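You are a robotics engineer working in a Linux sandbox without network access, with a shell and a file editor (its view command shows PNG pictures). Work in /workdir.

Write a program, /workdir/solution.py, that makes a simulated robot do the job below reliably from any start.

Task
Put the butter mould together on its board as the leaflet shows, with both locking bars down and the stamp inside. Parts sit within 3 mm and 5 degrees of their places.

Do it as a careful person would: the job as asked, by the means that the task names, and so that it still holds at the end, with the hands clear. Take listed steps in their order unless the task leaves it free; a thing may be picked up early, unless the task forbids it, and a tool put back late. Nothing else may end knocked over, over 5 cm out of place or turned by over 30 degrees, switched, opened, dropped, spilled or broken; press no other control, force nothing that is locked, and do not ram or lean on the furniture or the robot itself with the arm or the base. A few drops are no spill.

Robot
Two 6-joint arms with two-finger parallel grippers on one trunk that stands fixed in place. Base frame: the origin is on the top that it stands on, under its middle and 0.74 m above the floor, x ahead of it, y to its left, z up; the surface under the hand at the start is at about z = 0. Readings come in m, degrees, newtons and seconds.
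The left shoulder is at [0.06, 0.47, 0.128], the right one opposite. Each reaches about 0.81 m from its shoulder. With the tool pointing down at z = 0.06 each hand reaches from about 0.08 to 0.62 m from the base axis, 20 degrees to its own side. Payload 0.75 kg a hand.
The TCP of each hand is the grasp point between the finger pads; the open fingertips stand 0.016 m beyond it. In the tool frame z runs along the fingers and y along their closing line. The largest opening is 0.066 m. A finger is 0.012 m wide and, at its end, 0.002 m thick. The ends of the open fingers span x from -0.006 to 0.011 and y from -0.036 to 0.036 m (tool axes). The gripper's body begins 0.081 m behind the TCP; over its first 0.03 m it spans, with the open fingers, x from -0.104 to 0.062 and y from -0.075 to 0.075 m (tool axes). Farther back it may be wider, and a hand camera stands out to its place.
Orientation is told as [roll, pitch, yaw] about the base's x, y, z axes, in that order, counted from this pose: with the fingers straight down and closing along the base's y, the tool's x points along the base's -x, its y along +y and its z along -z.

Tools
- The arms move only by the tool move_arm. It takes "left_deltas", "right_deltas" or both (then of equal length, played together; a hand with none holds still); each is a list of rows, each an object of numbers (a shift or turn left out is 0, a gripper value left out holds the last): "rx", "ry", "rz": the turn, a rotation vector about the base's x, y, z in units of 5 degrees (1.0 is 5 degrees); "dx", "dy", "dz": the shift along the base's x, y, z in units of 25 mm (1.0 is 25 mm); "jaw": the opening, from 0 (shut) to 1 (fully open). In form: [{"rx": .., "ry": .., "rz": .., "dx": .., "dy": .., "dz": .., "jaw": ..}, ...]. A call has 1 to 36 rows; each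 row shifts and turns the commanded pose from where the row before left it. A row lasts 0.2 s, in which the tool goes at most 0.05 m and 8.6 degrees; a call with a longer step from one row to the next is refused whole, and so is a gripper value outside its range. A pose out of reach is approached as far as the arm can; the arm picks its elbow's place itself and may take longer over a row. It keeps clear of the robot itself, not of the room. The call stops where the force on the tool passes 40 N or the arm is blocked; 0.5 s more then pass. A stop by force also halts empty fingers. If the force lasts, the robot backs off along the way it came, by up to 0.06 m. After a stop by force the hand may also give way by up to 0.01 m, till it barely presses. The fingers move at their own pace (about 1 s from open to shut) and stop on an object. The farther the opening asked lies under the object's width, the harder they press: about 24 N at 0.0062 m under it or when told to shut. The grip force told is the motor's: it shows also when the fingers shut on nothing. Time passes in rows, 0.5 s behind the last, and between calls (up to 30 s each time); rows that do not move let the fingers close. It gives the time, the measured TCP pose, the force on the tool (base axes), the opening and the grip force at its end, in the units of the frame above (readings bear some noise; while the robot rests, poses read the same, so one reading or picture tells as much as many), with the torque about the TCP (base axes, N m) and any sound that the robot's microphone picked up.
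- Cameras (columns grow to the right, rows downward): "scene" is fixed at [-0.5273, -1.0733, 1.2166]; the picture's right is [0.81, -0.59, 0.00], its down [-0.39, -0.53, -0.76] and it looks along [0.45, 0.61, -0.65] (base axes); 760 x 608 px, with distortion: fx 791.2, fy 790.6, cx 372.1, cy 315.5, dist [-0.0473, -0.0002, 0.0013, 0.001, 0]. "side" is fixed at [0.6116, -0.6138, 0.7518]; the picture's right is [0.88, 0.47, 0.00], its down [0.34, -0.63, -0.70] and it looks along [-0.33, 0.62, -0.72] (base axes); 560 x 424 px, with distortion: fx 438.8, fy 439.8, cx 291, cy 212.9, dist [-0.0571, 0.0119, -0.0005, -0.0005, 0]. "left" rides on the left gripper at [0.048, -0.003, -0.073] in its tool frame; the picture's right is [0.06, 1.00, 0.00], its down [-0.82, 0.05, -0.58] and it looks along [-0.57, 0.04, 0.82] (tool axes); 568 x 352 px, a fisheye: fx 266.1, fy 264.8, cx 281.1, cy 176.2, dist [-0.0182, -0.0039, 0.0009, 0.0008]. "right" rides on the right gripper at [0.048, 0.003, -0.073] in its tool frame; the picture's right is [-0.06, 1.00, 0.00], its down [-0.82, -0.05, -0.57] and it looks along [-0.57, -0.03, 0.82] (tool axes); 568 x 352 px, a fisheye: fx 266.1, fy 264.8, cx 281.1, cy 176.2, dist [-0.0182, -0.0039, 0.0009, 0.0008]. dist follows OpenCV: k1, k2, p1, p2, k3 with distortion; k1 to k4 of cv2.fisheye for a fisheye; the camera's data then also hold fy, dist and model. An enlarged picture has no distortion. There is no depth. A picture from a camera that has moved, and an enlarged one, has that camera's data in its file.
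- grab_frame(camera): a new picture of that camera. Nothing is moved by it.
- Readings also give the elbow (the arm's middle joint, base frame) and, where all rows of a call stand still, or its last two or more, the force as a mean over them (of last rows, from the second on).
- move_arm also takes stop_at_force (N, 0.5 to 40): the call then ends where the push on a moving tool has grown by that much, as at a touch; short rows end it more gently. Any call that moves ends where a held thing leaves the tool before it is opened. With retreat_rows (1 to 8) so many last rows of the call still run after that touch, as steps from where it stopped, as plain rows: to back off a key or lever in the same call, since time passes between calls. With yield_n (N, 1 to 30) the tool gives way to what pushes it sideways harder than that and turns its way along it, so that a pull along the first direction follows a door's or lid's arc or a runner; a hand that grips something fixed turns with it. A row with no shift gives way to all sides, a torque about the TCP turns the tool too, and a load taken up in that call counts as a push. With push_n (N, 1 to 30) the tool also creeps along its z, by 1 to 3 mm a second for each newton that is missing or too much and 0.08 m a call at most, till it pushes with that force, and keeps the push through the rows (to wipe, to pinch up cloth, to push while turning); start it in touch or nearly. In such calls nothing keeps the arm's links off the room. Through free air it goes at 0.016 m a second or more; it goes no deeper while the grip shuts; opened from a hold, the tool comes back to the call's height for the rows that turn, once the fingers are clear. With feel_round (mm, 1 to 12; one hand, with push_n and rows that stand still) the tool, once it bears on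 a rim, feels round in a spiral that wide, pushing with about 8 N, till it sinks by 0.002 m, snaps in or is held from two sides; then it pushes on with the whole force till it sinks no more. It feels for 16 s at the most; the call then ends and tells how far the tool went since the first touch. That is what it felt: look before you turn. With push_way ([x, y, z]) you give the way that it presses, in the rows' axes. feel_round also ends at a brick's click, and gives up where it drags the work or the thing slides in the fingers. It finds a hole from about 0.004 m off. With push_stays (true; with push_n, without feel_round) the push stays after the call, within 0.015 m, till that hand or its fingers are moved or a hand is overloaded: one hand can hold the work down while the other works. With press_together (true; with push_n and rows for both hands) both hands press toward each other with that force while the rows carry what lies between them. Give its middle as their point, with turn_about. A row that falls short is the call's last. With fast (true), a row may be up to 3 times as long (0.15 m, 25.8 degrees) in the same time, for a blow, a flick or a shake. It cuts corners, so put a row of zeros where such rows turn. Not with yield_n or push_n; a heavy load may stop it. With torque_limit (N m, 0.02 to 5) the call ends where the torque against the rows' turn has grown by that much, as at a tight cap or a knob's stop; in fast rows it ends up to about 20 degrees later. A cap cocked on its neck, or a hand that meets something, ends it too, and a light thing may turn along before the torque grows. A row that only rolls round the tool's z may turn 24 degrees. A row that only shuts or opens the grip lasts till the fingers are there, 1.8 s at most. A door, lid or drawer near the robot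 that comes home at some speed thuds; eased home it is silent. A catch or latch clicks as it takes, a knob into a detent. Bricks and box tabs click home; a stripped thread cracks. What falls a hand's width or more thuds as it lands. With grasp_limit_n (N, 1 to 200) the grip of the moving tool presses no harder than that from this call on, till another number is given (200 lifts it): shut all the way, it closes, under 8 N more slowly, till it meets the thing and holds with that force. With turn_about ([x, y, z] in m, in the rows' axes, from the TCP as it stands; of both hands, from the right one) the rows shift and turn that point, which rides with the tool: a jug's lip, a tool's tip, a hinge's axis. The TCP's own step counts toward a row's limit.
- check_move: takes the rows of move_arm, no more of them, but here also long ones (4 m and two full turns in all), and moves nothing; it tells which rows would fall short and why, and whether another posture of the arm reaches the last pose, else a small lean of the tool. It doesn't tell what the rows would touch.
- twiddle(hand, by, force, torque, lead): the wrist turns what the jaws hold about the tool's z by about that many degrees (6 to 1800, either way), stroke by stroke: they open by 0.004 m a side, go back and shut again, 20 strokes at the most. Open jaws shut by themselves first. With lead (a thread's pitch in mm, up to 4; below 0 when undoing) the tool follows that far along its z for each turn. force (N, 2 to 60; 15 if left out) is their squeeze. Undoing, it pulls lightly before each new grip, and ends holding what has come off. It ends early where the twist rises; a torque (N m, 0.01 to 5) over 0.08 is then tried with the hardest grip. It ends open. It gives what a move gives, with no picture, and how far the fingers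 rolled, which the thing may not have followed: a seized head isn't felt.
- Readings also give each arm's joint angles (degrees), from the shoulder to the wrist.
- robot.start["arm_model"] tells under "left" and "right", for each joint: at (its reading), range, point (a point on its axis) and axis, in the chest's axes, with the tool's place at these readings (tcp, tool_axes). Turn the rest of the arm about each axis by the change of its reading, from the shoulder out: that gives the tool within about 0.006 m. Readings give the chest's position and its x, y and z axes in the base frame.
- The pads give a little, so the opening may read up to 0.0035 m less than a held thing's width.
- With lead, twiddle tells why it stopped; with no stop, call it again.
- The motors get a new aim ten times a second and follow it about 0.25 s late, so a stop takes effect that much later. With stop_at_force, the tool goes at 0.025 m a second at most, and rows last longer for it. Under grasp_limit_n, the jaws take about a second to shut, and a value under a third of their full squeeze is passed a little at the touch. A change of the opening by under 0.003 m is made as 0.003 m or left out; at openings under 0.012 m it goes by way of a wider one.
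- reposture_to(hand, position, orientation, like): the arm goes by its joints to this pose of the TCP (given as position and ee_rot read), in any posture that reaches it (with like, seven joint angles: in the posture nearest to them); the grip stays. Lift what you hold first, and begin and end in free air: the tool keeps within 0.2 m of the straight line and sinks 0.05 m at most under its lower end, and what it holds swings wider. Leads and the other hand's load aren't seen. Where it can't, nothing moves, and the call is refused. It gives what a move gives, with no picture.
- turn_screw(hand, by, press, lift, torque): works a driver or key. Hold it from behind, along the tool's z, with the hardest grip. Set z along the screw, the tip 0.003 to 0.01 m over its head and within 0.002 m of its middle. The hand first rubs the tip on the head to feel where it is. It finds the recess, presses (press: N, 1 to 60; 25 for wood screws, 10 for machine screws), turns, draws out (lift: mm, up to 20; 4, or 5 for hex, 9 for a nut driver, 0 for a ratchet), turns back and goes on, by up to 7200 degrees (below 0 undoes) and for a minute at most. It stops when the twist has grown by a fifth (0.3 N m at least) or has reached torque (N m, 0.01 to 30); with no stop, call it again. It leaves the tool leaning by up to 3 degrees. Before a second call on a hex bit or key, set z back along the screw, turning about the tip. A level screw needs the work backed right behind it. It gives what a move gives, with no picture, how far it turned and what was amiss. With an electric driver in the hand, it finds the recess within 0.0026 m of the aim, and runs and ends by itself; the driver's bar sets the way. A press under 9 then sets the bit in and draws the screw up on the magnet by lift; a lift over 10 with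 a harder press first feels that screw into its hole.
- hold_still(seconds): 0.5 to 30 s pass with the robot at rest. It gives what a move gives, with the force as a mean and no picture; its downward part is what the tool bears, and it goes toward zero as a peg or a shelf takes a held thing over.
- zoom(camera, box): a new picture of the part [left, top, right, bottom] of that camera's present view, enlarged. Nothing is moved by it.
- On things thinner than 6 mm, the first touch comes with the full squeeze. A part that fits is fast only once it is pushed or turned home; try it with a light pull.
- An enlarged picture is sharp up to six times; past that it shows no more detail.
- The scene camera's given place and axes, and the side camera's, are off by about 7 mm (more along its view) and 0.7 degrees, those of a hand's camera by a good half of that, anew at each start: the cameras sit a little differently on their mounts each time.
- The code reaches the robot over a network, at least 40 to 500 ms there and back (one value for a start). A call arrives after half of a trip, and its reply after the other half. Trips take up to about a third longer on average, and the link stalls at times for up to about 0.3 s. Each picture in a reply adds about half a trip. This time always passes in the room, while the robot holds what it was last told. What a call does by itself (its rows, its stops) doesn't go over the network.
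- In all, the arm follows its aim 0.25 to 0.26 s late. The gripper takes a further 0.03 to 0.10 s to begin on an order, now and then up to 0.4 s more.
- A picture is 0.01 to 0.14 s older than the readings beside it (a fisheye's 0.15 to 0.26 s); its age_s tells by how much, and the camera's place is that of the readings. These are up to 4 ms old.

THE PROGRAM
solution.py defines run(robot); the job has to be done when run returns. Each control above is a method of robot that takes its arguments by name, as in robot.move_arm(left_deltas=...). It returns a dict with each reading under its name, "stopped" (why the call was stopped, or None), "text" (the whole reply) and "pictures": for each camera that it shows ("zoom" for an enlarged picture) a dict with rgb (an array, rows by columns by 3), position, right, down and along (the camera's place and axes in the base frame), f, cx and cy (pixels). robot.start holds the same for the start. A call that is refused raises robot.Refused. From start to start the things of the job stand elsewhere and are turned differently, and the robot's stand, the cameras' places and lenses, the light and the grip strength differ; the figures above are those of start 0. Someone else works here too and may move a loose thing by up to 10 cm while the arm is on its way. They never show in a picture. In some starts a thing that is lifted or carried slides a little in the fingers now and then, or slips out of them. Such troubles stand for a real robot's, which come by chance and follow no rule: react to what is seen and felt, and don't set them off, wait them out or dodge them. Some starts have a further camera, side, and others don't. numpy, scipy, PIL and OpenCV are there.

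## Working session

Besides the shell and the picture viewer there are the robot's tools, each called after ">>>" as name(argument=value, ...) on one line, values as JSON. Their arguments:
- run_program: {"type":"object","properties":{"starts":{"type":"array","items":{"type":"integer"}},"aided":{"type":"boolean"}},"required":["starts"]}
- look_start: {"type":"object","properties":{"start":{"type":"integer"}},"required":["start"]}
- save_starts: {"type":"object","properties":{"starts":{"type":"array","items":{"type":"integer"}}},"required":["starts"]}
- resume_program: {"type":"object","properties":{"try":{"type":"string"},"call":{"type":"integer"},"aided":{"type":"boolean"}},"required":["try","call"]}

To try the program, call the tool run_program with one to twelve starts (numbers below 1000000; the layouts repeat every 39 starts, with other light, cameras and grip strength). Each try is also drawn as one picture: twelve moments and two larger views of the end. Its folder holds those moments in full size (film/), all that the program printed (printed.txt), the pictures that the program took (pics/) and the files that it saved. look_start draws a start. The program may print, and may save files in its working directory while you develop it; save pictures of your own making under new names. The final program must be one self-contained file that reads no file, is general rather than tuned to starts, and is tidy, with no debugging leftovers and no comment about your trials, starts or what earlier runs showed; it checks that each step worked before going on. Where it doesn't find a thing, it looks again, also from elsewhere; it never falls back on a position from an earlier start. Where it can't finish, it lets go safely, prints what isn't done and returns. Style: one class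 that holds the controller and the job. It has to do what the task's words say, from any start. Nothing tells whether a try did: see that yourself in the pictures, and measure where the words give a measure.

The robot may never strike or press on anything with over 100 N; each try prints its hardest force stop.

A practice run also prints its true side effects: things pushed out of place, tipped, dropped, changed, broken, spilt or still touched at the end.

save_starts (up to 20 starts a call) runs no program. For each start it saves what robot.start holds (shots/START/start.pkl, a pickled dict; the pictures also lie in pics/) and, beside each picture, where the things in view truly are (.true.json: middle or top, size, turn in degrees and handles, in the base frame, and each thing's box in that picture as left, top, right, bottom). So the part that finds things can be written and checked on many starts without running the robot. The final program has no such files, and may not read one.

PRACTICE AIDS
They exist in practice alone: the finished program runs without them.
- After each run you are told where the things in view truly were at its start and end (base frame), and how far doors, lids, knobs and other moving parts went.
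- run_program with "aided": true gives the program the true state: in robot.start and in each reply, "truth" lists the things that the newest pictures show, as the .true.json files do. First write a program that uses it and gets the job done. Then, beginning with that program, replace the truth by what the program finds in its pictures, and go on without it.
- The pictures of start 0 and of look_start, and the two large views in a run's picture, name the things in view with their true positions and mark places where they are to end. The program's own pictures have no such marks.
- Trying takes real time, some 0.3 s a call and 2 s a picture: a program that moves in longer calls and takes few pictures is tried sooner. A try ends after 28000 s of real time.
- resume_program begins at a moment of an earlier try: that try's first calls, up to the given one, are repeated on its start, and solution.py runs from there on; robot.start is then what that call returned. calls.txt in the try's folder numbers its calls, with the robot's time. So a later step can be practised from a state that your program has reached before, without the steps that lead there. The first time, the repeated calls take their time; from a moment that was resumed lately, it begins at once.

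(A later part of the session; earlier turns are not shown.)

```bash
cd /workdir && cat src/f_survey.py src/g_job.py
```

```text
    # ---- Finding the parts ----

    def cover(self, view, parts, margin=0):
        """The pixels that the parts take up, grown or shrunk by a margin in pixels."""
        mask = np.zeros(view.wood.shape, np.uint8)
        for part in parts:
            for low, high in self.models[part.kind].hull:
                uv, local = self.project(view, carry(part.T, box_points(low, high, 30 * MM)))
                if (local[:, 2] > 0.02).any():
                    cv2.fillConvexPoly(mask, cv2.convexHull(np.round(uv[local[:, 2] > 0.02]).astype(np.int32)), 1)
        return (cv2.dilate if margin > 0 else cv2.erode)(mask, np.ones((2 * abs(margin) + 1,) * 2)) > 0

    def values_at(self, view, image, points):
        uv, local = self.project(view, points)
        return sample(image.astype(np.float32), uv) * (local[..., 2] > 0.02)

    def from_above(self, view, image, height):
        """A picture's values at the cells of the map, at a height over the table."""
        return self.values_at(view, image, lattice(MAP_X, MAP_Y, [height])).reshape(len(MAP_X), -1)

    @staticmethod
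    def rectangles(evidence, length, width, least):
        """The poses, the best first, at which a rectangle of the map is filled and its surroundings are not."""
        half = int(np.hypot(length, width) / 2 / CELL) + 4
        offsets = lattice(*[np.arange(-half, half + 1) * CELL] * 2, [0])
        yaws = np.linspace(0, np.pi, int(length / CELL), endpoint=False)
        scores = []
        for yaw in yaws:
            beyond = (np.abs(carry(upright(0, 0, 0, -yaw), offsets)[:, :2]) - [length / 2, width / 2]).max(1) / CELL
            inside, ring = np.clip(-beyond, 0, 1), np.clip(1.5 - np.abs(beyond - 2), 0, 1)
            scores.append(cv2.filter2D(evidence, -1, (inside / inside.sum() - ring / ring.sum()).reshape(2 * half + 1, -1)))
        score, turn = np.max(scores, axis=0), np.argmax(scores, axis=0)
        peaks = np.argwhere((score > least) & (score == cv2.dilate(score, np.ones((9, 9)))))
        peaks = sorted(map(tuple, peaks), key=lambda peak: -score[peak])
        return [upright(MAP_X[i], MAP_Y[j], 0, yaws[turn[i, j]]) for i, j in peaks[:4]]

    def patches(self, view, size):
        """Poses on the table at which a box would fill a patch of wood that nothing known explains."""
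        image = 1.0 * (view.wood & ~self.cover(view, self.parts)) - view.table
        evidence = np.min([self.from_above(view, image, share * size[2]) for share in (0.1, 0.35, 0.65, 0.9)], axis=0)
        return self.rectangles(np.minimum(evidence, 2 * self.table - 1), size[0], size[1], 0.9)

    def guesses(self, view, part):
        """The poses that a lost part may have. One that was seen before may have fallen over since."""
        model = self.models[part.kind]
        turns = [upright(0, 0, 0, turn) for turn in (0, np.pi)[:1 + (part.kind == "side")]]
        spots = self.patches(view, model.size)
        if part is self.board:
            return [max(T, T @ upright(0, 0, 0, np.pi), key=lambda way: way[:3, 0] @ part.T[:3, 0]) for T in spots]
        poses = [T @ turn for T in spots for turn in turns]
        if part.T is None:
            return poses
        middle, boxes = np.array([0, 0, model.size[2] / 2]), self.obstacles()
        centres = [raised(T, middle[2]) for T in spots[:2]]
        centres += [raised(T, model.size[1] / 2) for T in self.patches(view, model.size[[0, 2, 1]])[:2]]
        for centre, turn, sign, roll in itertools.product(centres, turns, (-1, 1), (FALLEN[part.kind],) + LEANING):
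            T = centre @ turn @ pose(turn=(sign * roll * DEG, 0, 0)) @ pose(-middle)
            sight = centre[:3, 3] - view.eye.T[:3, 3]
            T = pose(sight * (self.grounded(part.kind, T)[2, 3] - T[2, 3]) / sight[2]) @ T
            if roll not in LEANING or abs(self.clearance([T], boxes, model.body)[0]) < 10 * MM:
                poses.append(T)
        return poses + [self.squared(part.kind, part.T)]

    def assess(self, view, group, T):
        """Fits a part, with those that it carries, to the picture from a guess. Gives (quality, pose)."""
        moved = 0 if group[0].T is None else min(np.linalg.norm((T - group[0].T)[:2, 3]), 0.07)
        group = [Record(kind=part.kind, seat=part.seat, T=T if part.seat is None else T @ part.seat) for part in group]
        vertical = np.abs(T[2, :3]) > 0.999
        doubt = spread(10 - 7 * vertical, 0.1 + 8 * vertical) if vertical.any() else spread(6, 8)
        ties = [(group[0], None, T, doubt)] + [self.tie(part, board=group[0]) for part in group[1:]]
        edges = self.adjust([view], group, ties, (10, 7, 5, 3, 2, 2))
        unknown = ~self.cover(view, self.parts, 1)
        inner, around = self.cover(view, group, -2), self.cover(view, group, 4) & ~self.cover(view, group, 2)
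        uv, local = self.project(view, carry(group[0].T, self.models[group[0].kind].body))
        shown = ((uv > 0) & (uv < view.size) & (local[:, 2:] > 0.02)).all(1).mean() * share_of(unknown & ~view.robot, inner)
        flaws = share_of(~view.wood, inner & unknown & ~view.robot) + share_of(view.wood & unknown, around)
        unlikely = (share_of(view.table, around) < 0.3) + 0.02 * (not vertical.any()) + 0.3 * moved * (T[2, 2] < 0.999)
        return self.support(edges, group[0]) - 0.8 * flaws - max(0.75 - shown, 0) / 2 - unlikely, group[0].T

    def discover(self, view):
        """Takes in the lost parts that the picture shows, the surest first."""
        while True:
            options = []
            for part in {part.kind: part for part in self.lost if part.seat is None}.values():
                group = [part] + [other for other in self.lost if part is self.board and other.seat is not None]
                options += [(*self.assess(view, group, T), group) for T in self.guesses(view, part)]
            quality, T, group = max(options, key=lambda option: option[0], default=(0, None, None))
            if quality < 0.84:
                return
            for part in group:
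                part.T = T if part.seat is None else T @ part.seat
            self.parts, self.lost = self.parts + group, without(self.lost, group)

    def find_seated(self, view):
        """Takes in a part that was lost above its place and has dropped into it."""
        for part in [part for part in self.lost if part.T is not None and self.board in self.parts]:
            for seat in self.free_seats(part.kind):
                trial = Record(kind=part.kind, T=self.board.T @ seat, seat=seat)
                if part in self.lost and (np.abs(gap(trial.T, part.T)) < spread((30, 30, 150), 45)).all():
                    if self.support(self.adjust([view], [trial], [self.tie(trial)], (3, 2)), trial, 30) > 0.85:
                        part.T, part.seat = trial.T, seat
                        self.parts, self.lost = self.parts + [part], without(self.lost, [part])

    def forget(self, part):
        """Counts a part as lost, and with the board all that it carries."""
        part.seat = None
        gone = [other for other in self.parts if other is part or part is self.board and other.seat is not None]
        self.parts, self.lost = without(self.parts, gone), self.lost + gone

    def drop_absent(self, view):
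        """Forgets the parts in whose place the picture shows the table."""
        for part in without(self.parts, [arm.held for arm in self.arms]):
            inner = self.cover(view, [part], -2) & ~view.robot
            if part in self.parts and inner.sum() > 150 and share_of(view.table, inner) > (0.1 if part is self.board else 0.35):
                self.forget(part)

    def align(self, view, doubt):
        """Fits a camera to the parts that are known. Gives whether it shows enough of them."""
        eye, start, parts = view.eye, view.eye.T, without(self.parts, [arm.held for arm in self.arms])
        self.turn_eye(view, parts, 3 * np.hypot(doubt[3], doubt[0] / start[2, 3]))
        edges = self.adjust([view], parts, [(eye, None, start, doubt)], WIDE_SPANS)
        aligned = sum(e.outline.sum() * (self.support(edges, e.part) > 0.6) for e in edges) > 50
        if not aligned:
            eye.T = start
        return aligned

    def scan(self):
        """Takes a round of pictures with all cameras and searches them. Gives the views that could be placed."""
        missed = [part.T[:3, 3] * [1, 1, 0] for part in self.lost if part.T is not None and self.parts]
        close = [arm.eye for arm in self.arms if arm.eye.doubt[3] < 0.7 * DEG
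                 and any(np.hypot(*(place - arm.tool[:3, 3])[:2]) < 0.15 for place in missed)]
        eyes = list(dict.fromkeys(close + self.fixed[:1] + [arm.eye for arm in self.arms] + self.fixed))
        priors, known, views = [(eye, None, eye.T, eye.doubt) for eye in eyes], list(self.parts), []
        for eye in eyes:
            if eye in self.fixed:
                balls = [(place, 0.18) for place in missed[:2]] + [((0.22, y, 0), 0.4) for y in (0, -0.3, 0.3)]
                pictures = [self.snap_around(eye, *ball) for ball in balls]
            else:
                pictures = [self.snap(eye, shares) for shares in (WIDE, NEAR)]
            for view in filter(None, pictures):
                placed = any(other.eye is eye for other in views)
                if placed or self.align(view, eye.doubt + spread(0 if known else 15, 0)) or eye in close + self.fixed[:1]:
                    views.append(view)
                    self.drop_absent(view)
                    self.find_seated(view)
                    self.discover(view)
                    ties = [self.tie(part, 1 if part in known else 30) for part in self.parts]
                    self.adjust(views, self.parts, priors + ties, (5, 3, 2, 2))
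        for eye in self.fixed:
            if len(self.parts) > 3 and any(view.eye is eye for view in views):
                eye.doubt = spread(1, 0.05)
        for arm in self.arms:
            if any(view.eye is arm.eye for view in views):
                self.learn_bias(arm, arm.eye.T @ inv(arm.mount))
        return views

    def find_leaflet(self, views):
        """The leaflet stands on the part of the table where the cameras see paper and none sees the table."""
        table = np.max([self.from_above(view, view.table, 0) for view in views], axis=0) > 0.5
        paper = np.max([self.from_above(view, view.paper | view.wood, 0) for view in views], axis=0)
        outline = max(cv2.findContours(table.astype(np.uint8), cv2.RETR_EXTERNAL, cv2.CHAIN_APPROX_SIMPLE)[0], key=cv2.contourArea)
        within = cv2.fillConvexPoly(np.zeros(table.shape, np.uint8), cv2.convexHull(outline), 1)
        self.table = within.astype(np.float32)
        width, depth = LEAFLET_FOOT
        for T in self.rectangles(np.where(table, -1, paper * within).astype(np.float32), width, depth, 0.8)[:1]:
            back = np.sign(T[:2, 1] @ (T[:2, 3] - self.board.T[:2, 3]))
            front = T @ upright(0, -back * depth / 2, 0, back * np.pi / 2)
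            options = np.array([front @ upright(x * MM, y * MM, 0, yaw * DEG) for x, y, yaw in lattice(
                np.arange(-12, 13, 4), np.arange(-60, 61, 5), np.arange(-3, 4))])
            score = 0
            for margin, weight in ((-5 * MM, -2), (5 * MM, 1)):
                rim = np.r_[lattice([0], np.linspace(-0.48, 0.48, 10) * width, [-margin]),
                            lattice([0], [-width / 2 - margin, width / 2 + margin], np.linspace(0.01, 0.2, 8))]
                points = carry(pose(turn=(0, LEAFLET_LEAN, 0)), rim) @ options[:, :3, :3].transpose(0, 2, 1) + options[:, None, :3, 3]
                score += weight * sum(self.values_at(view, view.table, points).sum(1) for view in views)
            self.leaflet = options[score.argmax()]
            self.wall = upright(0, 0, 0, np.round(yaw_of(front) / (np.pi / 2)) * np.pi / 2)
            self.wall[:3, 3] = self.wall[:3, 0] * (lattice(MAP_X, MAP_Y, [0])[within.ravel() > 0] @ self.wall[:3, 0]).max()

    def survey(self):
        """Finds the lost parts and the leaflet, looking from more places as long as something is missing."""
        stations = [(arm, None) for arm in self.arms[:1]] + [(arm, bearing * DEG) for bearing in (50, 85, 20, 115) for arm in self.arms]
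        for arm, bearing in [(None, None)] + stations:
            if arm:
                for other in self.arms:
                    if other is not arm or bearing is None:
                        self.park(other)
            if bearing is not None:
                goal = self.from_polar(arm, [-np.sign(arm.shoulder[1]) * bearing, 0.27, 0.2, 0, 0, 0])
                if self.stance(arm, [goal], self.obstacles(arm.held)) > 1:
                    continue
                self.travel(arm, goal)
            views = self.scan()
            if self.leaflet is None and self.board in self.parts:
                self.find_leaflet(views + [self.snap(self.fixed[0], WIDE)])
            if not self.lost and (self.leaflet is not None or arm):
                return
        raise RuntimeError("cannot find the " + " and the ".join(part.kind for part in self.lost))

    # ---- Planning ----

    def holds(self, kind, T):
        """The ways to hold a part that rests at the pose T, with the turns in which it can then be set down.

        A part that lies flat is taken by its edges and stood on end. One that stands on end is
        taken aslant by its faces and stood upright. Only an upright one is taken to its place.
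        """
        _, thickness, height = self.models[kind].size
        frame, width, depth, behind = pose((0, 0, GRIP_HEIGHT[kind] * MM)), GRIP_WIDTH[kind] * MM, 60 * MM, 0
        turns, tilts, shifts, rests = (0, 180), (24, 32, 40, 48, 56), (0, -20, 20), [np.eye(4)]
        if T[2, 2] > 0.75:
            turns, tilts, depth = range(0, 360, 30 if kind == "stamp" else 180), (0, 8, 16, 24, 32), 46 * MM
            shifts = {"side": (0, -25, 25), "bar": (0, -10, 10)}.get(kind, (0,))
        elif kind == "stamp":
            turns, tilts, shifts = (90, 270), (56, 64, 72), (0,)
        elif tilt_of(T, 0) > 45 * DEG:
            up = np.sign(T[2, 1])
            frame = pose((0, up * (1.5 * MM - thickness / 2), height / 2), (-up * np.pi / 2, 0, 0))
            width, depth, behind, tilts = height, 30 * MM, 16 * MM, (18, 26, 34, 40)
            shifts = {"end": (-20, 20), "bar": (0, -10, 10)}.get(kind, (0,))
            rests = [self.grounded(kind, pose(turn=(0, sign * np.pi / 2, 0))) for sign in (-1, 1)]
        holds = [Record(T=frame @ upright(shift * MM, 0, 0, turn * DEG) @ pose(turn=(0, tilt * DEG, 0)) @ raised(DOWN, behind),
                        cost=2 * bool(shift), width=width, depth=depth, rests=rests, seats=T[2, 2] > 0.75)
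                 for turn in turns for tilt in {*tilts, *np.negative(tilts)} for shift in shifts]
        boxes = [(np.eye(4), *box) for box in self.models[kind].hull]
        room = self.clearance([hold.T for hold in holds], boxes, self.hand_points[self.hand_points[:, 2] < -59 * MM])
        return [hold for hold, free in zip(holds, room)
                if free > 4 * MM and max(carry(rest @ hold.T, self.hand_points)[:, 2].min() for rest in rests) > 6 * MM]

    def stance(self, arm, tools, boxes, load=None):
        """The cost of working at the first of the poses, coming from the others. The camera had best see the table."""
        gaze = np.arccos(-(tools[0] @ arm.mount)[2, 2])
        cost = (tilt_of(tools[0]) / (17 * DEG)) ** 2 + (max(gaze - 60 * DEG, 0) / (12 * DEG)) ** 2
        cost += max(self.strain(arm, tool) for tool in tools)
        return cost if np.isinf(cost) else cost + self.crowding(self.hand_clearance(tools, boxes, load).min())

    def pick_options(self, part, T):
        """The ways (cost, arm, hold) to take a part that rests at the pose T."""
        boxes = self.obstacles(part)
        options = [(hold.cost + self.stance(arm, [T @ hold.T, withdrawn(T, hold.T, 0.04)], boxes, FINGER_POINTS), arm, hold)
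                   for hold in self.holds(part.kind, T) for arm in self.arms]
        return sorted((option for option in options if option[0] < 60), key=lambda option: option[0])

    def best_move(self, part, options, goals, lift):
        """The cheapest (cost, arm, hold, goal) that brings the part from one of the options to one of the goals."""
        best, boxes = (np.inf, None, None, None), self.obstacles(part)
        for (cost, arm, hold), goal in itertools.product(options, goals):
            if cost < best[0]:
                total = cost + self.stance(arm, [goal @ hold.T, withdrawn(goal, hold.T, lift)], boxes)
                best = min(best, (total, arm, hold, goal), key=lambda option: option[0])
        return best

    def free_seats(self, kind):
        """The poses on the board in which a part would fill an empty place: only a side has one way round."""
        taken = [part.seat[:3, 3] for part in self.parts if part.kind == kind and part.seat is not None]
        seats = [upright(x * MM, y * MM, z * MM, (turn + more) * DEG) for x, y, z, turn in PLACES[kind]
                 for more in (0, 180)[:1 + (kind != "side")]]
        return [seat for seat in seats if not any(np.allclose(seat[:3, 3], place) for place in taken)]

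    def relay(self, part, options, goals, lift):
        """A move that sets the part down on a free spot, from where one of the arms gets it on toward a goal."""
        hold, on_table = options[0][2], cv2.erode(self.table, np.ones((31, 31)), borderValue=0)
        cells = lattice(MAP_X, MAP_Y)[on_table.ravel() > 0]
        far = np.max([np.linalg.norm(cells - arm.shoulder[:2], axis=1) for arm in self.arms], axis=0)
        chosen = self.random.choice(np.flatnonzero(far < 0.8), 1500)
        spots = [upright(*cells[k], 0, self.random.uniform(0, 2 * np.pi)) @ hold.rests[k % len(hold.rests)] for k in chosen]
        room = self.clearance(spots, self.obstacles(part), self.models[part.kind].body)
        cramped = np.maximum(0.06 - room, 0) + np.maximum((0.14 if hold.seats else 0.22) - np.hypot(*cells[chosen].T), 0)
        order = np.argsort(np.maximum(far[chosen], 0.52 if hold.seats else 0.7) + 2 * cramped)
        best = (np.inf, None, None, None)
        for index in order[room[order] > 0.02][:150]:
            first = self.best_move(part, options, [spots[index]], 0.04)
            total = first[0] + self.crowding(room[index] / 2)
            if total < best[0]:
                onward = self.pick_options(part, spots[index]) or [(np.inf, None, None)]
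                total += self.best_move(part, onward, goals, lift)[0] if spots[index][2, 2] > 0.5 else onward[0][0]
                best = min(best, (total, *first[1:]), key=lambda option: option[0])
            if best[0] < 1.5:
                break
        return best

    def plan(self, kind):
        """The next move for a part of this kind: (part, arm, hold, goal, seat). A relay has no seat."""
        goals, lift = [self.board.T @ seat for seat in self.free_seats(kind)], ENTRIES[kind][0][0] * MM + 0.01
        loose = [(arm.held, [(0, arm, Record(**{**vars(arm.hold), "T": inv(arm.grip)}))]) for arm in self.arms if arm.held] or [
            (part, self.pick_options(part, part.T)) for part in self.parts if part.kind == kind and part.seat is None]
        moves = [(self.best_move(part, [option for option in options if option[2].seats], goals, lift), part, options)
                 for part, options in loose if options]
        for (cost, arm, hold, goal), part, options in sorted(moves, key=lambda move: move[0][0]):
            if cost > 6:
                other = self.relay(part, options, goals, lift)
                if other[0] + 5 < cost:
                    return (part, *other[1:], None)
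            if arm:
                return part, arm, hold, goal, inv(self.board.T) @ goal
        raise RuntimeError(f"no arm can bring the {kind} to its place")
```

```bash
cd /workdir && cat src/h_act.py src/dev.py; tail -5 solution.py
```

```text
    # ---- Taking and setting ----

    def confirm(self, arm, part, zooms):
        """Looks at a part from the hand, and makes sure that it is where it was thought to be."""
        edges = self.look(arm, part.T[:3, 3], zooms)
        if self.support(edges, part) < 0.6:
            if part is not arm.held:
                self.forget(part)
            raise LookupError(f"the {part.kind} is not where it was")
        return edges

    def check_way_round(self, part, edges):
        """Makes sure that the part's grooves and notches are on the sides on which they were thought to be."""
        middle, others = pose((0, 0, self.models[part.kind].size[2] / 2)), without(self.parts, [part])
        fits = [(self.support(edges, part) + 0.03, part)]
        for axis in np.eye(3):
            turned = Record(kind=part.kind, T=part.T @ middle @ pose(turn=axis * np.pi) @ inv(middle))
            seen = [self.visible_edges(e.view, turned, others + [turned]) for e in edges if e.part is part]
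            if turned.T[2, 2] > -0.7:
                fits.append((self.support([self.match_edges(e, 2.5) for e in seen if len(e.point)], turned), turned))
        best = max(fits, key=lambda fit: fit[0])[1]
        if best is not part:
            part.T = best.T
            raise LookupError(f"the {part.kind} is the other way round")

    def pick(self, arm, part, hold):
        self.travel(arm, withdrawn(part.T, hold.T, hold.depth + 25 * MM), hold.width + 30 * MM)
        self.confirm(arm, part, (WIDE,))
        self.settle(arm, withdrawn(part.T, hold.T, hold.depth), spread((3, 3, 5), 1.5), hold.width + 15 * MM)
        edges = self.confirm(arm, part, (NEAR,))
        if part.kind in ("side", "bar"):
            self.check_way_round(part, edges)
        if not hold.seats:
            self.settle(arm, withdrawn(part.T, hold.T, hold.depth - 6 * MM), spread((1, 1, 3), 1))
            self.confirm(arm, part, (NEAR, WIDE))
        arrived = self.settle(arm, part.T @ hold.T, spread((1.2, 1.2, 2), 1))
        if arrived:
            self.set_fingers(arm, 0)
        if not arrived or abs(arm.opening - hold.width + 1 * MM) > 3 * MM:
            arm.mishaps.append(arm.tool)
            raise LookupError(f"the fingers missed the {part.kind}")
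        arm.held, arm.hold, arm.grip, arm.taken_from = part, hold, inv(arm.tool) @ part.T, part.T
        self.follow(arm, [raised(arm.tool, 0.04)])
        self.confirm(arm, part, (NEAR, WIDE))

    def unload(self, arm):
        """Takes back the push with which the hand bears on something."""
        self.send(arm, [np.r_[0, 0, np.clip(arm.force[2] / STIFFNESS, 0, 12 * MM), 0, 0, 0]])

    def release(self, arm, seat):
        """Takes the load off the part, opens the fingers a little and draws them off it."""
        self.unload(arm)
        part, arm.held = arm.held, None
        part.seat, part.T = seat, self.squared(part.kind, part.T) if seat is None else part.T
        self.set_fingers(arm, arm.hold.width + (10 if part.kind == "bar" and seat is not None else 18) * MM)
        self.follow(arm, [withdrawn(part.T, inv(part.T) @ arm.tool, distance) for distance in (0.015, 0.05)])

    def true_seat(self, part, seat):
        """The seat's pose, moved with the grooves and notches of the sides as these really stand."""
        sides = [side for side in self.parts if side.kind == "side" and side.seat is not None]
        if part.kind == "side":
            return self.board.T @ seat
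        nominal = np.array([[seat[0, 3], side.seat[1, 3], 70 * MM] for side in sides])
        actual = np.array([carry(inv(self.board.T) @ side.T @ inv(side.seat), point) for side, point in zip(sides, nominal)])
        shift, line = (actual - nominal).mean(0), actual[1] - actual[0]
        return self.board.T @ pose(seat[:3, 3] + shift * [1, 1, 0], (0, 0, -line[0] / line[1])) @ pose(-seat[:3, 3]) @ seat

    def steer(self, arm, goal, sink, gain, turns=(1, 1, 1)):
        """One step that sinks the held part and corrects its place and its turn toward the goal."""
        T = arm.held.T
        miss = twist(T, goal)
        turn = gap(T, goal)[3:]
        turn = T[:3, :3] @ (np.sign(turn) * np.clip(0.8 * (np.abs(turn) - 0.25 * DEG), 0, 2.5 * DEG) * turns)
        shift = np.r_[np.clip(gain * miss[:2], -4 * MM, 4 * MM), -sink]
        self.nudge(arm, np.r_[shift + np.cross(turn, arm.tool[:3, 3] - T[:3, 3]), turn])

    def work_in(self, arm, seat, lead):
        """Lowers the held part along its entry, feeling sideways where it rests on a rim. Gives whether it got home."""
        part, stuck, baseline = arm.held, 0, []
        for height, shift, tilt in ENTRIES[part.kind]:
            level = 0
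            for _ in range(24):
                frame = self.true_seat(part, seat) @ lead
                goal = frame @ pose((shift * MM, 0, height * MM), (0, tilt * DEG, 0)) @ inv(lead)
                miss = carry(inv(frame), part.T[:3, 3]) - [shift * MM, 0, height * MM]
                load = arm.force[2] - np.median(baseline or [arm.force[2]])
                self.trace(part, frame, lead, height, load, stuck)
                if load < 3:
                    stuck, level = 0, level + (miss[2] < 0.9 * MM)
                    if height and miss[2] < 0.9 * MM and (abs(miss[0]) < 0.8 * MM or level > 3):
                        break
                    sink = np.clip(miss[2] - 4 * MM, 2 * MM, 6 * MM) if height == 0 or miss[2] > 2 * MM else max(miss[2], 0)
                    self.steer(arm, goal, sink, 0.6)
                    if len(baseline) < 3:
                        baseline.append(arm.force[2])
                elif height == 0 and miss[2] < 1.5 * MM:
                    return True
                elif stuck < len(SEARCH):
                    if stuck % 4 == 0:
                        self.look(arm, goal[:3, 3], (NEAR,))
                    goal = frame @ pose((0, SEARCH[stuck] * MM, 0)) @ inv(frame) @ goal
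                    self.steer(arm, goal, np.clip((4.5 - load) / STIFFNESS, 0, 1 * MM), 1.0, (1, 0, 1))
                    stuck += 1
                else:
                    return False
            else:
                return False
        return False

    def trace(self, *a):
        pass

    def insert(self, arm, seat):
        """Sets the held part into its place and lets go of it. Gives whether that worked."""
        part = arm.held
        height, shift, tilt = ENTRIES[part.kind][0]
        lead = upright(0, 0, 0, 90 * DEG if part.kind == "stamp" else 0)
        if (inv(arm.grip) @ arm.mount)[:3, 3] @ lead[:3, 0] < 0:
            lead = lead @ upright(0, 0, 0, np.pi)

        def above(extra):
            start = lead @ pose((shift * MM, 0, height * MM + extra), (0, tilt * DEG, 0)) @ inv(lead)
            return self.true_seat(part, seat) @ start @ inv(arm.grip)

        self.travel(arm, above(0.03))
        self.confirm(arm, self.board, (NEAR, WIDE))
        for _ in range(5):
            self.settle(arm, above(0.011), spread((2, 2, 4), 1))
            self.look(arm, (self.board.T @ seat)[:3, 3], (NEAR, WIDE), fixed=True)
            if self.work_in(arm, seat, lead):
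                self.steer(arm, part.T, 2.5 * MM, 0)
                self.look(arm, part.T[:3, 3], (NEAR, WIDE))
                body = self.models[part.kind].body
                if (carry(inv(self.board.T @ seat) @ part.T, body) - body)[:, 2].max() < 3 * MM:
                    self.release(arm, seat)
                    return True
            self.unload(arm)
            self.follow(arm, [raised(arm.tool, above(0.011)[2, 3] - arm.tool[2, 3])], pace=8 * MM)
        return False

    def set_down(self, arm, goal):
        """Sets the held part on the table, square to it."""
        self.travel(arm, raised(goal, 0.035) @ inv(arm.grip))
        for height in (0.018, 0.01):
            self.look(arm, arm.held.T[:3, 3], (NEAR, WIDE), fixed=True)
            self.settle(arm, raised(goal, height) @ inv(arm.grip), spread((5, 5, 4), 0.8))
        baseline = arm.force[2]
        for _ in range(14):
            self.steer(arm, goal, 2.5 * MM, 0)
            if arm.force[2] - baseline > (3.5 if arm.held.T[2, 3] - goal[2, 3] < 3 * MM else 8):
                break
        self.release(arm, None)

    def move_part(self, kind):
        part, arm, hold, goal, seat = self.plan(kind)
        for other in without(self.arms, [arm]):
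            self.park(other)
        if arm.held is None:
            self.pick(arm, part, hold)
        if seat is None:
            self.set_down(arm, goal)
        elif not self.insert(arm, seat):
            arm.mishaps.append(goal @ hold.T)
            self.set_down(arm, self.squared(kind, arm.taken_from))
            raise LookupError(f"the {kind} did not go into its place")
        self.confirm(arm, part, (NEAR, WIDE))

    # ---- The job ----

    def draw_back(self):
        """Lifts the hands straight up and clear of the parts; an empty hand first lets go of what it may touch."""
        for arm in self.arms:
            if arm.tool[2, 3] < 0.15:
                if arm.held is None and arm.opening < 35 * MM:
                    self.set_fingers(arm, max(arm.opening + 10 * MM, 26 * MM))
                self.follow(arm, [raised(arm.tool, 0.17 - arm.tool[2, 3])], pace=10 * MM)

    def left_to_do(self):
        return [kind for kind in PLACES for part in self.parts + self.lost
                if part.kind == kind and (part.seat is None or part in self.lost)]

    def assemble(self):
        for _ in range(SETBACKS):
            try:
                self.draw_back()
                self.survey()
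                while self.left_to_do():
                    self.move_part(self.left_to_do()[0])
                return
            except LookupError as setback:
                print(f"Looking again: {setback}.")
        raise RuntimeError("too many setbacks")

    def put_away(self, arm):
        """Puts back what the hand still holds and takes the arm out of the way."""
        for _ in range(3):
            try:
                self.draw_back()
                if arm.held:
                    self.set_down(arm, self.squared(arm.held.kind, arm.taken_from))
                return self.park(arm)
            except (LookupError, self.robot.Refused) as trouble:
                print(f"While clearing away: {trouble}.")

    def job(self):
        try:
            for arm in self.arms:
                self.find_mount(arm)
            self.assemble()
            print("The mould is put together.")
        except (RuntimeError, self.robot.Refused) as trouble:
            print(f"Giving up: {trouble}. Not in place: {', '.join(self.left_to_do())}.")
        for arm in self.arms:
            self.put_away(arm)

import time, pickle, os, traceback, sys, builtins
KIND={'mould board':'board','grooved mould side':'side','mould end':'end','notched locking bar':'bar','butter stamp':'stamp'}
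def fmt(g): return '[%6.2f %6.2f %6.2f |%6.2f %6.2f %6.2f]'%(*(g[:3]/MM),*(g[3:]/DEG))
def true_things(start):
    import json,glob
    th={}
    for f in glob.glob(f'/workdir/shots/{start%39}/pics/*.true.json'):
        for t in json.load(open(f))['things']: th[(t['name'],tuple(t['centre']))]=t
    return list(th.values())
def true_parts(things):
    return [Record(kind=KIND[t['name']],seat=None,T=upright(*t['centre'][:2],0,(t['yaw']+(90 if KIND[t['name']] in('end','bar') else 0))*DEG)) for t in things if t['name'] in KIND]
def true_leaflet(things):
    for t in things:
        if 'leaflet' in t['name']: return upright(*t['centre'][:2],0,(t['yaw']+90)*DEG)@pose((-.0965,0,0))
def overlay(view,edges):
    im=(255*np.clip(view.rgb[:,:,::-1]/255,0,1)**.7).astype('u1'); s=1.5
    im=cv2.resize(im,None,fx=s,fy=s,interpolation=cv2.INTER_CUBIC)
    for e in edges:
        if e.view is view:
            for uv,o,f,fr in zip(e.uv,e.miss,e.found,e.free):
                c=(0,0,255) if not f else (0,255,255) if abs(o)>1 else (255,255,0) if fr else (0,255,0)
                cv2.circle(im,tuple(np.round(((uv+.5)*s-.5)*8).astype(int)),7,c,-1,cv2.LINE_AA,3)
    return im
class Spy:
    def __init__(s,robot): s.r=robot; s.start=robot.start; s.n=0; s.Refused=robot.Refused; s.last=robot.start; s.wall=0
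    def __getattr__(s,k):
        def f(**a):
            s.n+=1; t=time.time(); r=getattr(s.r,k)(**a); s.wall+=time.time()-t
            if 't' in r and 'left_position' in r: s.last=r
            return r
        return f
class Dev(MouldBuilder):
    def __init__(self,robot):
        self.t0=time.time(); self.nlook=0; os.makedirs('o',exist_ok=True)
        super().__init__(Spy(robot))
    def P(self,*a):
        open('out.txt','a').write('%4d %4.0f '%(self.robot.n,time.time()-self.t0)+' '.join(('%.3f'%x if isinstance(x,float) else str(x)) for x in a)+'\n')
    def cheat(self):
        th=true_things(int(os.getcwd().split('start')[-1].split('_')[0]))
        self.parts=true_parts(th); self.board=[p for p in self.parts if p.kind=='board'][0]; self.leaflet=true_leaflet(th); self.lost=[]
    def look(self,arm,centre,*a,**k):
        before=arm.tool; grip=arm.grip; state=pickle.dumps((self.parts,self.board,self.arms,self.fixed)) if KEEP else None
        edges=super().look(arm,centre,*a,**k)
        views=list({id(e.view):e.view for e in edges}.values()); parts=list({id(e.part):e.part for e in edges}.values())
        self.P('  look',arm.name[0],len(views),'d',fmt(twist(before,arm.tool)),'grip '+fmt(gap(grip,arm.grip)) if arm.held else '',' '.join('%s%s%.2f'%(p.kind[:2],'*' if p is arm.held else '',self.support(edges,p)) for p in parts))
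        if views:
            ims=[overlay(v,edges) for v in views]; h=max(i.shape[0] for i in ims)
            cv2.imwrite('o/%04d.jpg'%self.robot.n,np.hstack([np.pad(i,((0,h-i.shape[0]),(0,0),(0,0))) for i in ims]),[1,88])
        if KEEP: open('o/%04d.pkl'%self.robot.n,'wb').write(state)
        return edges
    def send(self,arm,moves,opening=None):
        before=arm.read
        try: super().send(arm,moves,opening)
        except LookupError as e: self.P('  STOPPED',e,self.robot.last['stopped']); raise
        with open('sends.txt','a') as f:
            print(self.robot.n,arm.name[0],len(moves),*np.round(self.joint_moves(arm,twist(before,arm.read))/DEG,2),*np.round(arm.read[:3,3]*1000,1),*arm.force,arm.opening,file=f)
    def trace(self,part,frame,lead,height,load,stuck):
        self.P('   step',part.kind,'to',height,fmt(gap(frame,part.T@lead)),'load %.1f'%load,'stuck %d'%stuck if stuck else '')
    def plan(self,kind):
        r=super().plan(kind); part,arm,hold,goal,seat=r; grip=hold.T
        self.P('PLAN',kind,arm.name,'lean %.0f>%.0f'%(tilt_of(part.T@grip)/DEG,tilt_of(goal@grip)/DEG),'up',np.round(part.T[2,:3],2),np.round(grip[:3,3]*1000),'from',np.round(part.T[:2,3],3),'to',np.round(goal[:3,3],3),'RELAY' if seat is None else '')
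        return r
    def work_in(self,arm,seat,lead):
        n=self.robot.n; r=super().work_in(arm,seat,lead); self.P('WORK',arm.held.kind,r,'calls',self.robot.n-n); return r
    def release(self,arm,seat):
        p=arm.held
        if seat is not None: self.P('RELEASE',fmt(gap(self.board.T@seat,p.T)),arm.force,'board',np.round(self.board.T[:2,3]*1000,1))
        else: self.P('SETDOWN',np.round(p.T[2,:3],3),'low %.1f'%(carry(p.T,self.models[p.kind].body)[:,2].min()/MM),arm.force)
        super().release(arm,seat)
    def scan(self):
        views=super().scan()
        self.P('SCAN',''.join(v.eye.name[0] if v.eye.name!='side' else 'x' for v in views),'lost',[p.kind for p in self.lost],' '.join('%s(%.0f,%.0f,%.0f%s)'%(p.kind[:2],*p.T[:2,3]/MM,yaw_of(p.T)/DEG,'' if p.T[2,2]>.999 else ' up%s'%np.round(p.T[2,:3],2)) for p in self.parts if p.seat is None))
        edges=[self.match_edges(e,2.5) for e in self.edges_of(views,self.parts)]
        ims=[cv2.resize(overlay(v,edges),(700,620),interpolation=cv2.INTER_AREA) for v in views]
        while len(ims)%3: ims.append(ims[0]*0)
        cv2.imwrite('o/%04d.jpg'%self.robot.n,np.vstack([np.hstack(ims[k:k+3]) for k in range(0,len(ims),3)]),[1,88])
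        return views
    def forget(self,part):
        self.P('FORGET',part.kind,np.round(part.T[:3,3],3)); super().forget(part)
#EXP
KEEP=False
SETBACKS=8
VERBOSE=False
def run(robot):
    d=Dev(robot)
    def say(*a,**k):
        if 'file' not in k: d.P('SAY',*a)
        builtins.print(*a,**k)
    globals()['print']=say
    try:
        if CHEAT: d.cheat()
        d.job()
    except Exception:
        d.P(traceback.format_exc()); print(traceback.format_exc()[-600:])
    d.P('END sim',d.robot.last['t'],'robot wall',d.robot.wall)
    except Exception:
        d.P(traceback.format_exc()); print(traceback.format_exc()[-600:])
    d.P('END sim',d.robot.last['t'],'robot wall',d.robot.wall)
CHEAT=False
KINDS=['side','bar','stamp']
```

>>> run_program(starts=[12,1,14,9], aided=true)

```text
start 12: the program ran to its end; ended at 354 s after 319 calls; force stops 0; side effects: none; picture: runs/018_start12/film.png
truly, at the start (base frame, m): mould board middle [0.253, 0.022, 0.011], turned 152.0 degrees; grooved mould side middle [0.185, 0.225, 0.03], turned -168.0 degrees; mould end middle [0.128, -0.18, 0.026], turned -54.0 degrees; notched locking bar middle [0.426, 0.033, 0.014], turned 2.0 degrees; grooved mould side middle [0.332, 0.36, 0.03], turned 99.0 degrees; mould end middle [0.225, -0.299, 0.026], turned -110.0 degrees; notched locking bar middle [0.325, -0.185, 0.014], turned -13.0 degrees; butter stamp middle [0.436, 0.206, 0.042], turned 146.0 degrees; mould leaflet middle [0.622, 0.003, 0.133], turned -88.0 degrees
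truly, at the end (base frame, m): mould board middle [0.253, 0.022, 0.011], turned 152.0 degrees; grooved mould side middle [0.169, 0.224, 0.03], turned -166.0 degrees; mould end middle [0.128, -0.18, 0.026], turned -54.0 degrees; notched locking bar middle [0.426, 0.033, 0.014], turned 2.0 degrees; grooved mould side middle [-0.03, 0.226, 0.03], turned -133.0 degrees; mould end middle [0.225, -0.299, 0.026], turned -110.0 degrees; notched locking bar middle [0.412, -0.16, 0.014], turned 162.0 degrees; butter stamp middle [0.39, 0.234, 0.042], turned -67.0 degrees; mould leaflet middle [0.622, 0.003, 0.133], turned -88.0 degrees
Looking again toppled
Looking again toppled
Looking again toppled

start 1: the program ran to its end; ended at 323 s after 245 calls; force stops 0; side effects: none; picture: runs/018_start1/film.png
truly, at the start (base frame, m): mould board middle [0.205, -0.047, 0.011], turned -23.0 degrees; grooved mould side middle [0.099, 0.241, 0.03], turned -49.0 degrees; mould end middle [0.191, -0.214, 0.026], turned -109.0 degrees; notched locking bar middle [0.355, -0.271, 0.014], turned -68.0 degrees; grooved mould side middle [0.396, 0.342, 0.03], turned 37.0 degrees; mould end middle [0.058, -0.24, 0.026], turned -133.0 degrees; notched locking bar middle [0.257, -0.372, 0.014], turned 74.0 degrees; butter stamp middle [0.392, 0.196, 0.042], turned 78.0 degrees; mould leaflet middle [0.57, -0.099, 0.133], turned -95.0 degrees
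truly, at the end (base frame, m): mould board middle [0.205, -0.047, 0.011], turned -23.0 degrees; grooved mould side middle [0.111, 0.205, 0.008], turned -48.0 degrees; mould end middle [0.191, -0.214, 0.026], turned -109.0 degrees; notched locking bar middle [0.343, -0.238, 0.014], turned -68.0 degrees; grooved mould side middle [0.339, 0.129, 0.03], turned -138.0 degrees; mould end middle [0.058, -0.24, 0.026], turned -133.0 degrees; notched locking bar middle [0.257, -0.372, 0.014], turned 74.0 degrees; butter stamp middle [-0.041, 0.214, 0.042], turned -40.0 degrees; mould leaflet middle [0.57, -0.099, 0.133], turned -95.0 degrees
Looking again toppled
Looking again the stamp is not where it was
Looking again toppled
Looking again toppled

start 14: the program ran to its end; ended at 407 s after 330 calls; force stops 0; side effects: none; picture: runs/018_start14/film.png
truly, at the start (base frame, m): mould board middle [0.195, 0.005, 0.011], turned 1.0 degrees; grooved mould side middle [0.279, 0.355, 0.03], turned -59.0 degrees; mould end middle [0.134, -0.159, 0.026], turned -91.0 degrees; notched locking bar middle [0.414, -0.219, 0.014], turned 87.0 degrees; grooved mould side middle [0.305, 0.172, 0.03], turned 171.0 degrees; mould end middle [0.128, -0.206, 0.026], turned -107.0 degrees; notched locking bar middle [0.393, -0.036, 0.014], turned -30.0 degrees; butter stamp middle [0.423, 0.341, 0.042], turned 11.0 degrees; mould leaflet middle [0.622, -0.02, 0.133], turned -88.0 degrees
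truly, at the end (base frame, m): mould board middle [0.195, 0.005, 0.011], turned 1.0 degrees; grooved mould side middle [0.279, 0.355, 0.03], turned -59.0 degrees; mould end middle [0.134, -0.159, 0.026], turned -91.0 degrees; notched locking bar middle [0.414, -0.219, 0.014], turned 87.0 degrees; grooved mould side middle [0.373, -0.151, 0.03], turned 176.0 degrees; mould end middle [0.128, -0.206, 0.026], turned -107.0 degrees; notched locking bar middle [0.386, 0.125, 0.014], turned -166.0 degrees; butter stamp middle [0.007, 0.248, 0.042], turned -26.0 degrees; mould leaflet middle [0.622, -0.02, 0.133], turned -88.0 degrees
Looking again toppled
Looking again toppled
Looking again the right arm finds no way
Looking again toppled

start 9: the program ran to its end; ended at 470 s after 290 calls; force stops 0; side effects: none; picture: runs/018_start9/film.png
truly, at the start (base frame, m): mould board middle [0.197, -0.077, 0.011], turned -81.0 degrees; grooved mould side middle [0.202, 0.234, 0.03], turned 101.0 degrees; mould end middle [0.165, -0.268, 0.026], turned -73.0 degrees; notched locking bar middle [0.355, -0.345, 0.014], turned -114.0 degrees; grooved mould side middle [0.365, 0.337, 0.03], turned -167.0 degrees; mould end middle [0.072, -0.276, 0.026], turned -99.0 degrees; notched locking bar middle [0.386, -0.152, 0.014], turned -36.0 degrees; butter stamp middle [0.377, 0.182, 0.042], turned -159.0 degrees; mould leaflet middle [0.591, -0.024, 0.133], turned -90.0 degrees
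truly, at the end (base frame, m): mould board middle [0.197, -0.077, 0.011], turned -81.0 degrees; grooved mould side middle [-0.03, 0.234, 0.03], turned -134.0 degrees; mould end middle [0.165, -0.268, 0.026], turned -73.0 degrees; notched locking bar middle [0.355, -0.345, 0.014], turned -114.0 degrees; grooved mould side middle [0.359, 0.367, 0.008], turned -167.0 degrees; mould end middle [0.072, -0.276, 0.026], turned -99.0 degrees; notched locking bar middle [0.327, -0.058, 0.014], turned 11.0 degrees; butter stamp middle [0.379, 0.269, 0.042], turned -147.0 degrees
Looking again toppled
Looking again toppled
Looking again the stamp is not where it was
Looking again toppled
```

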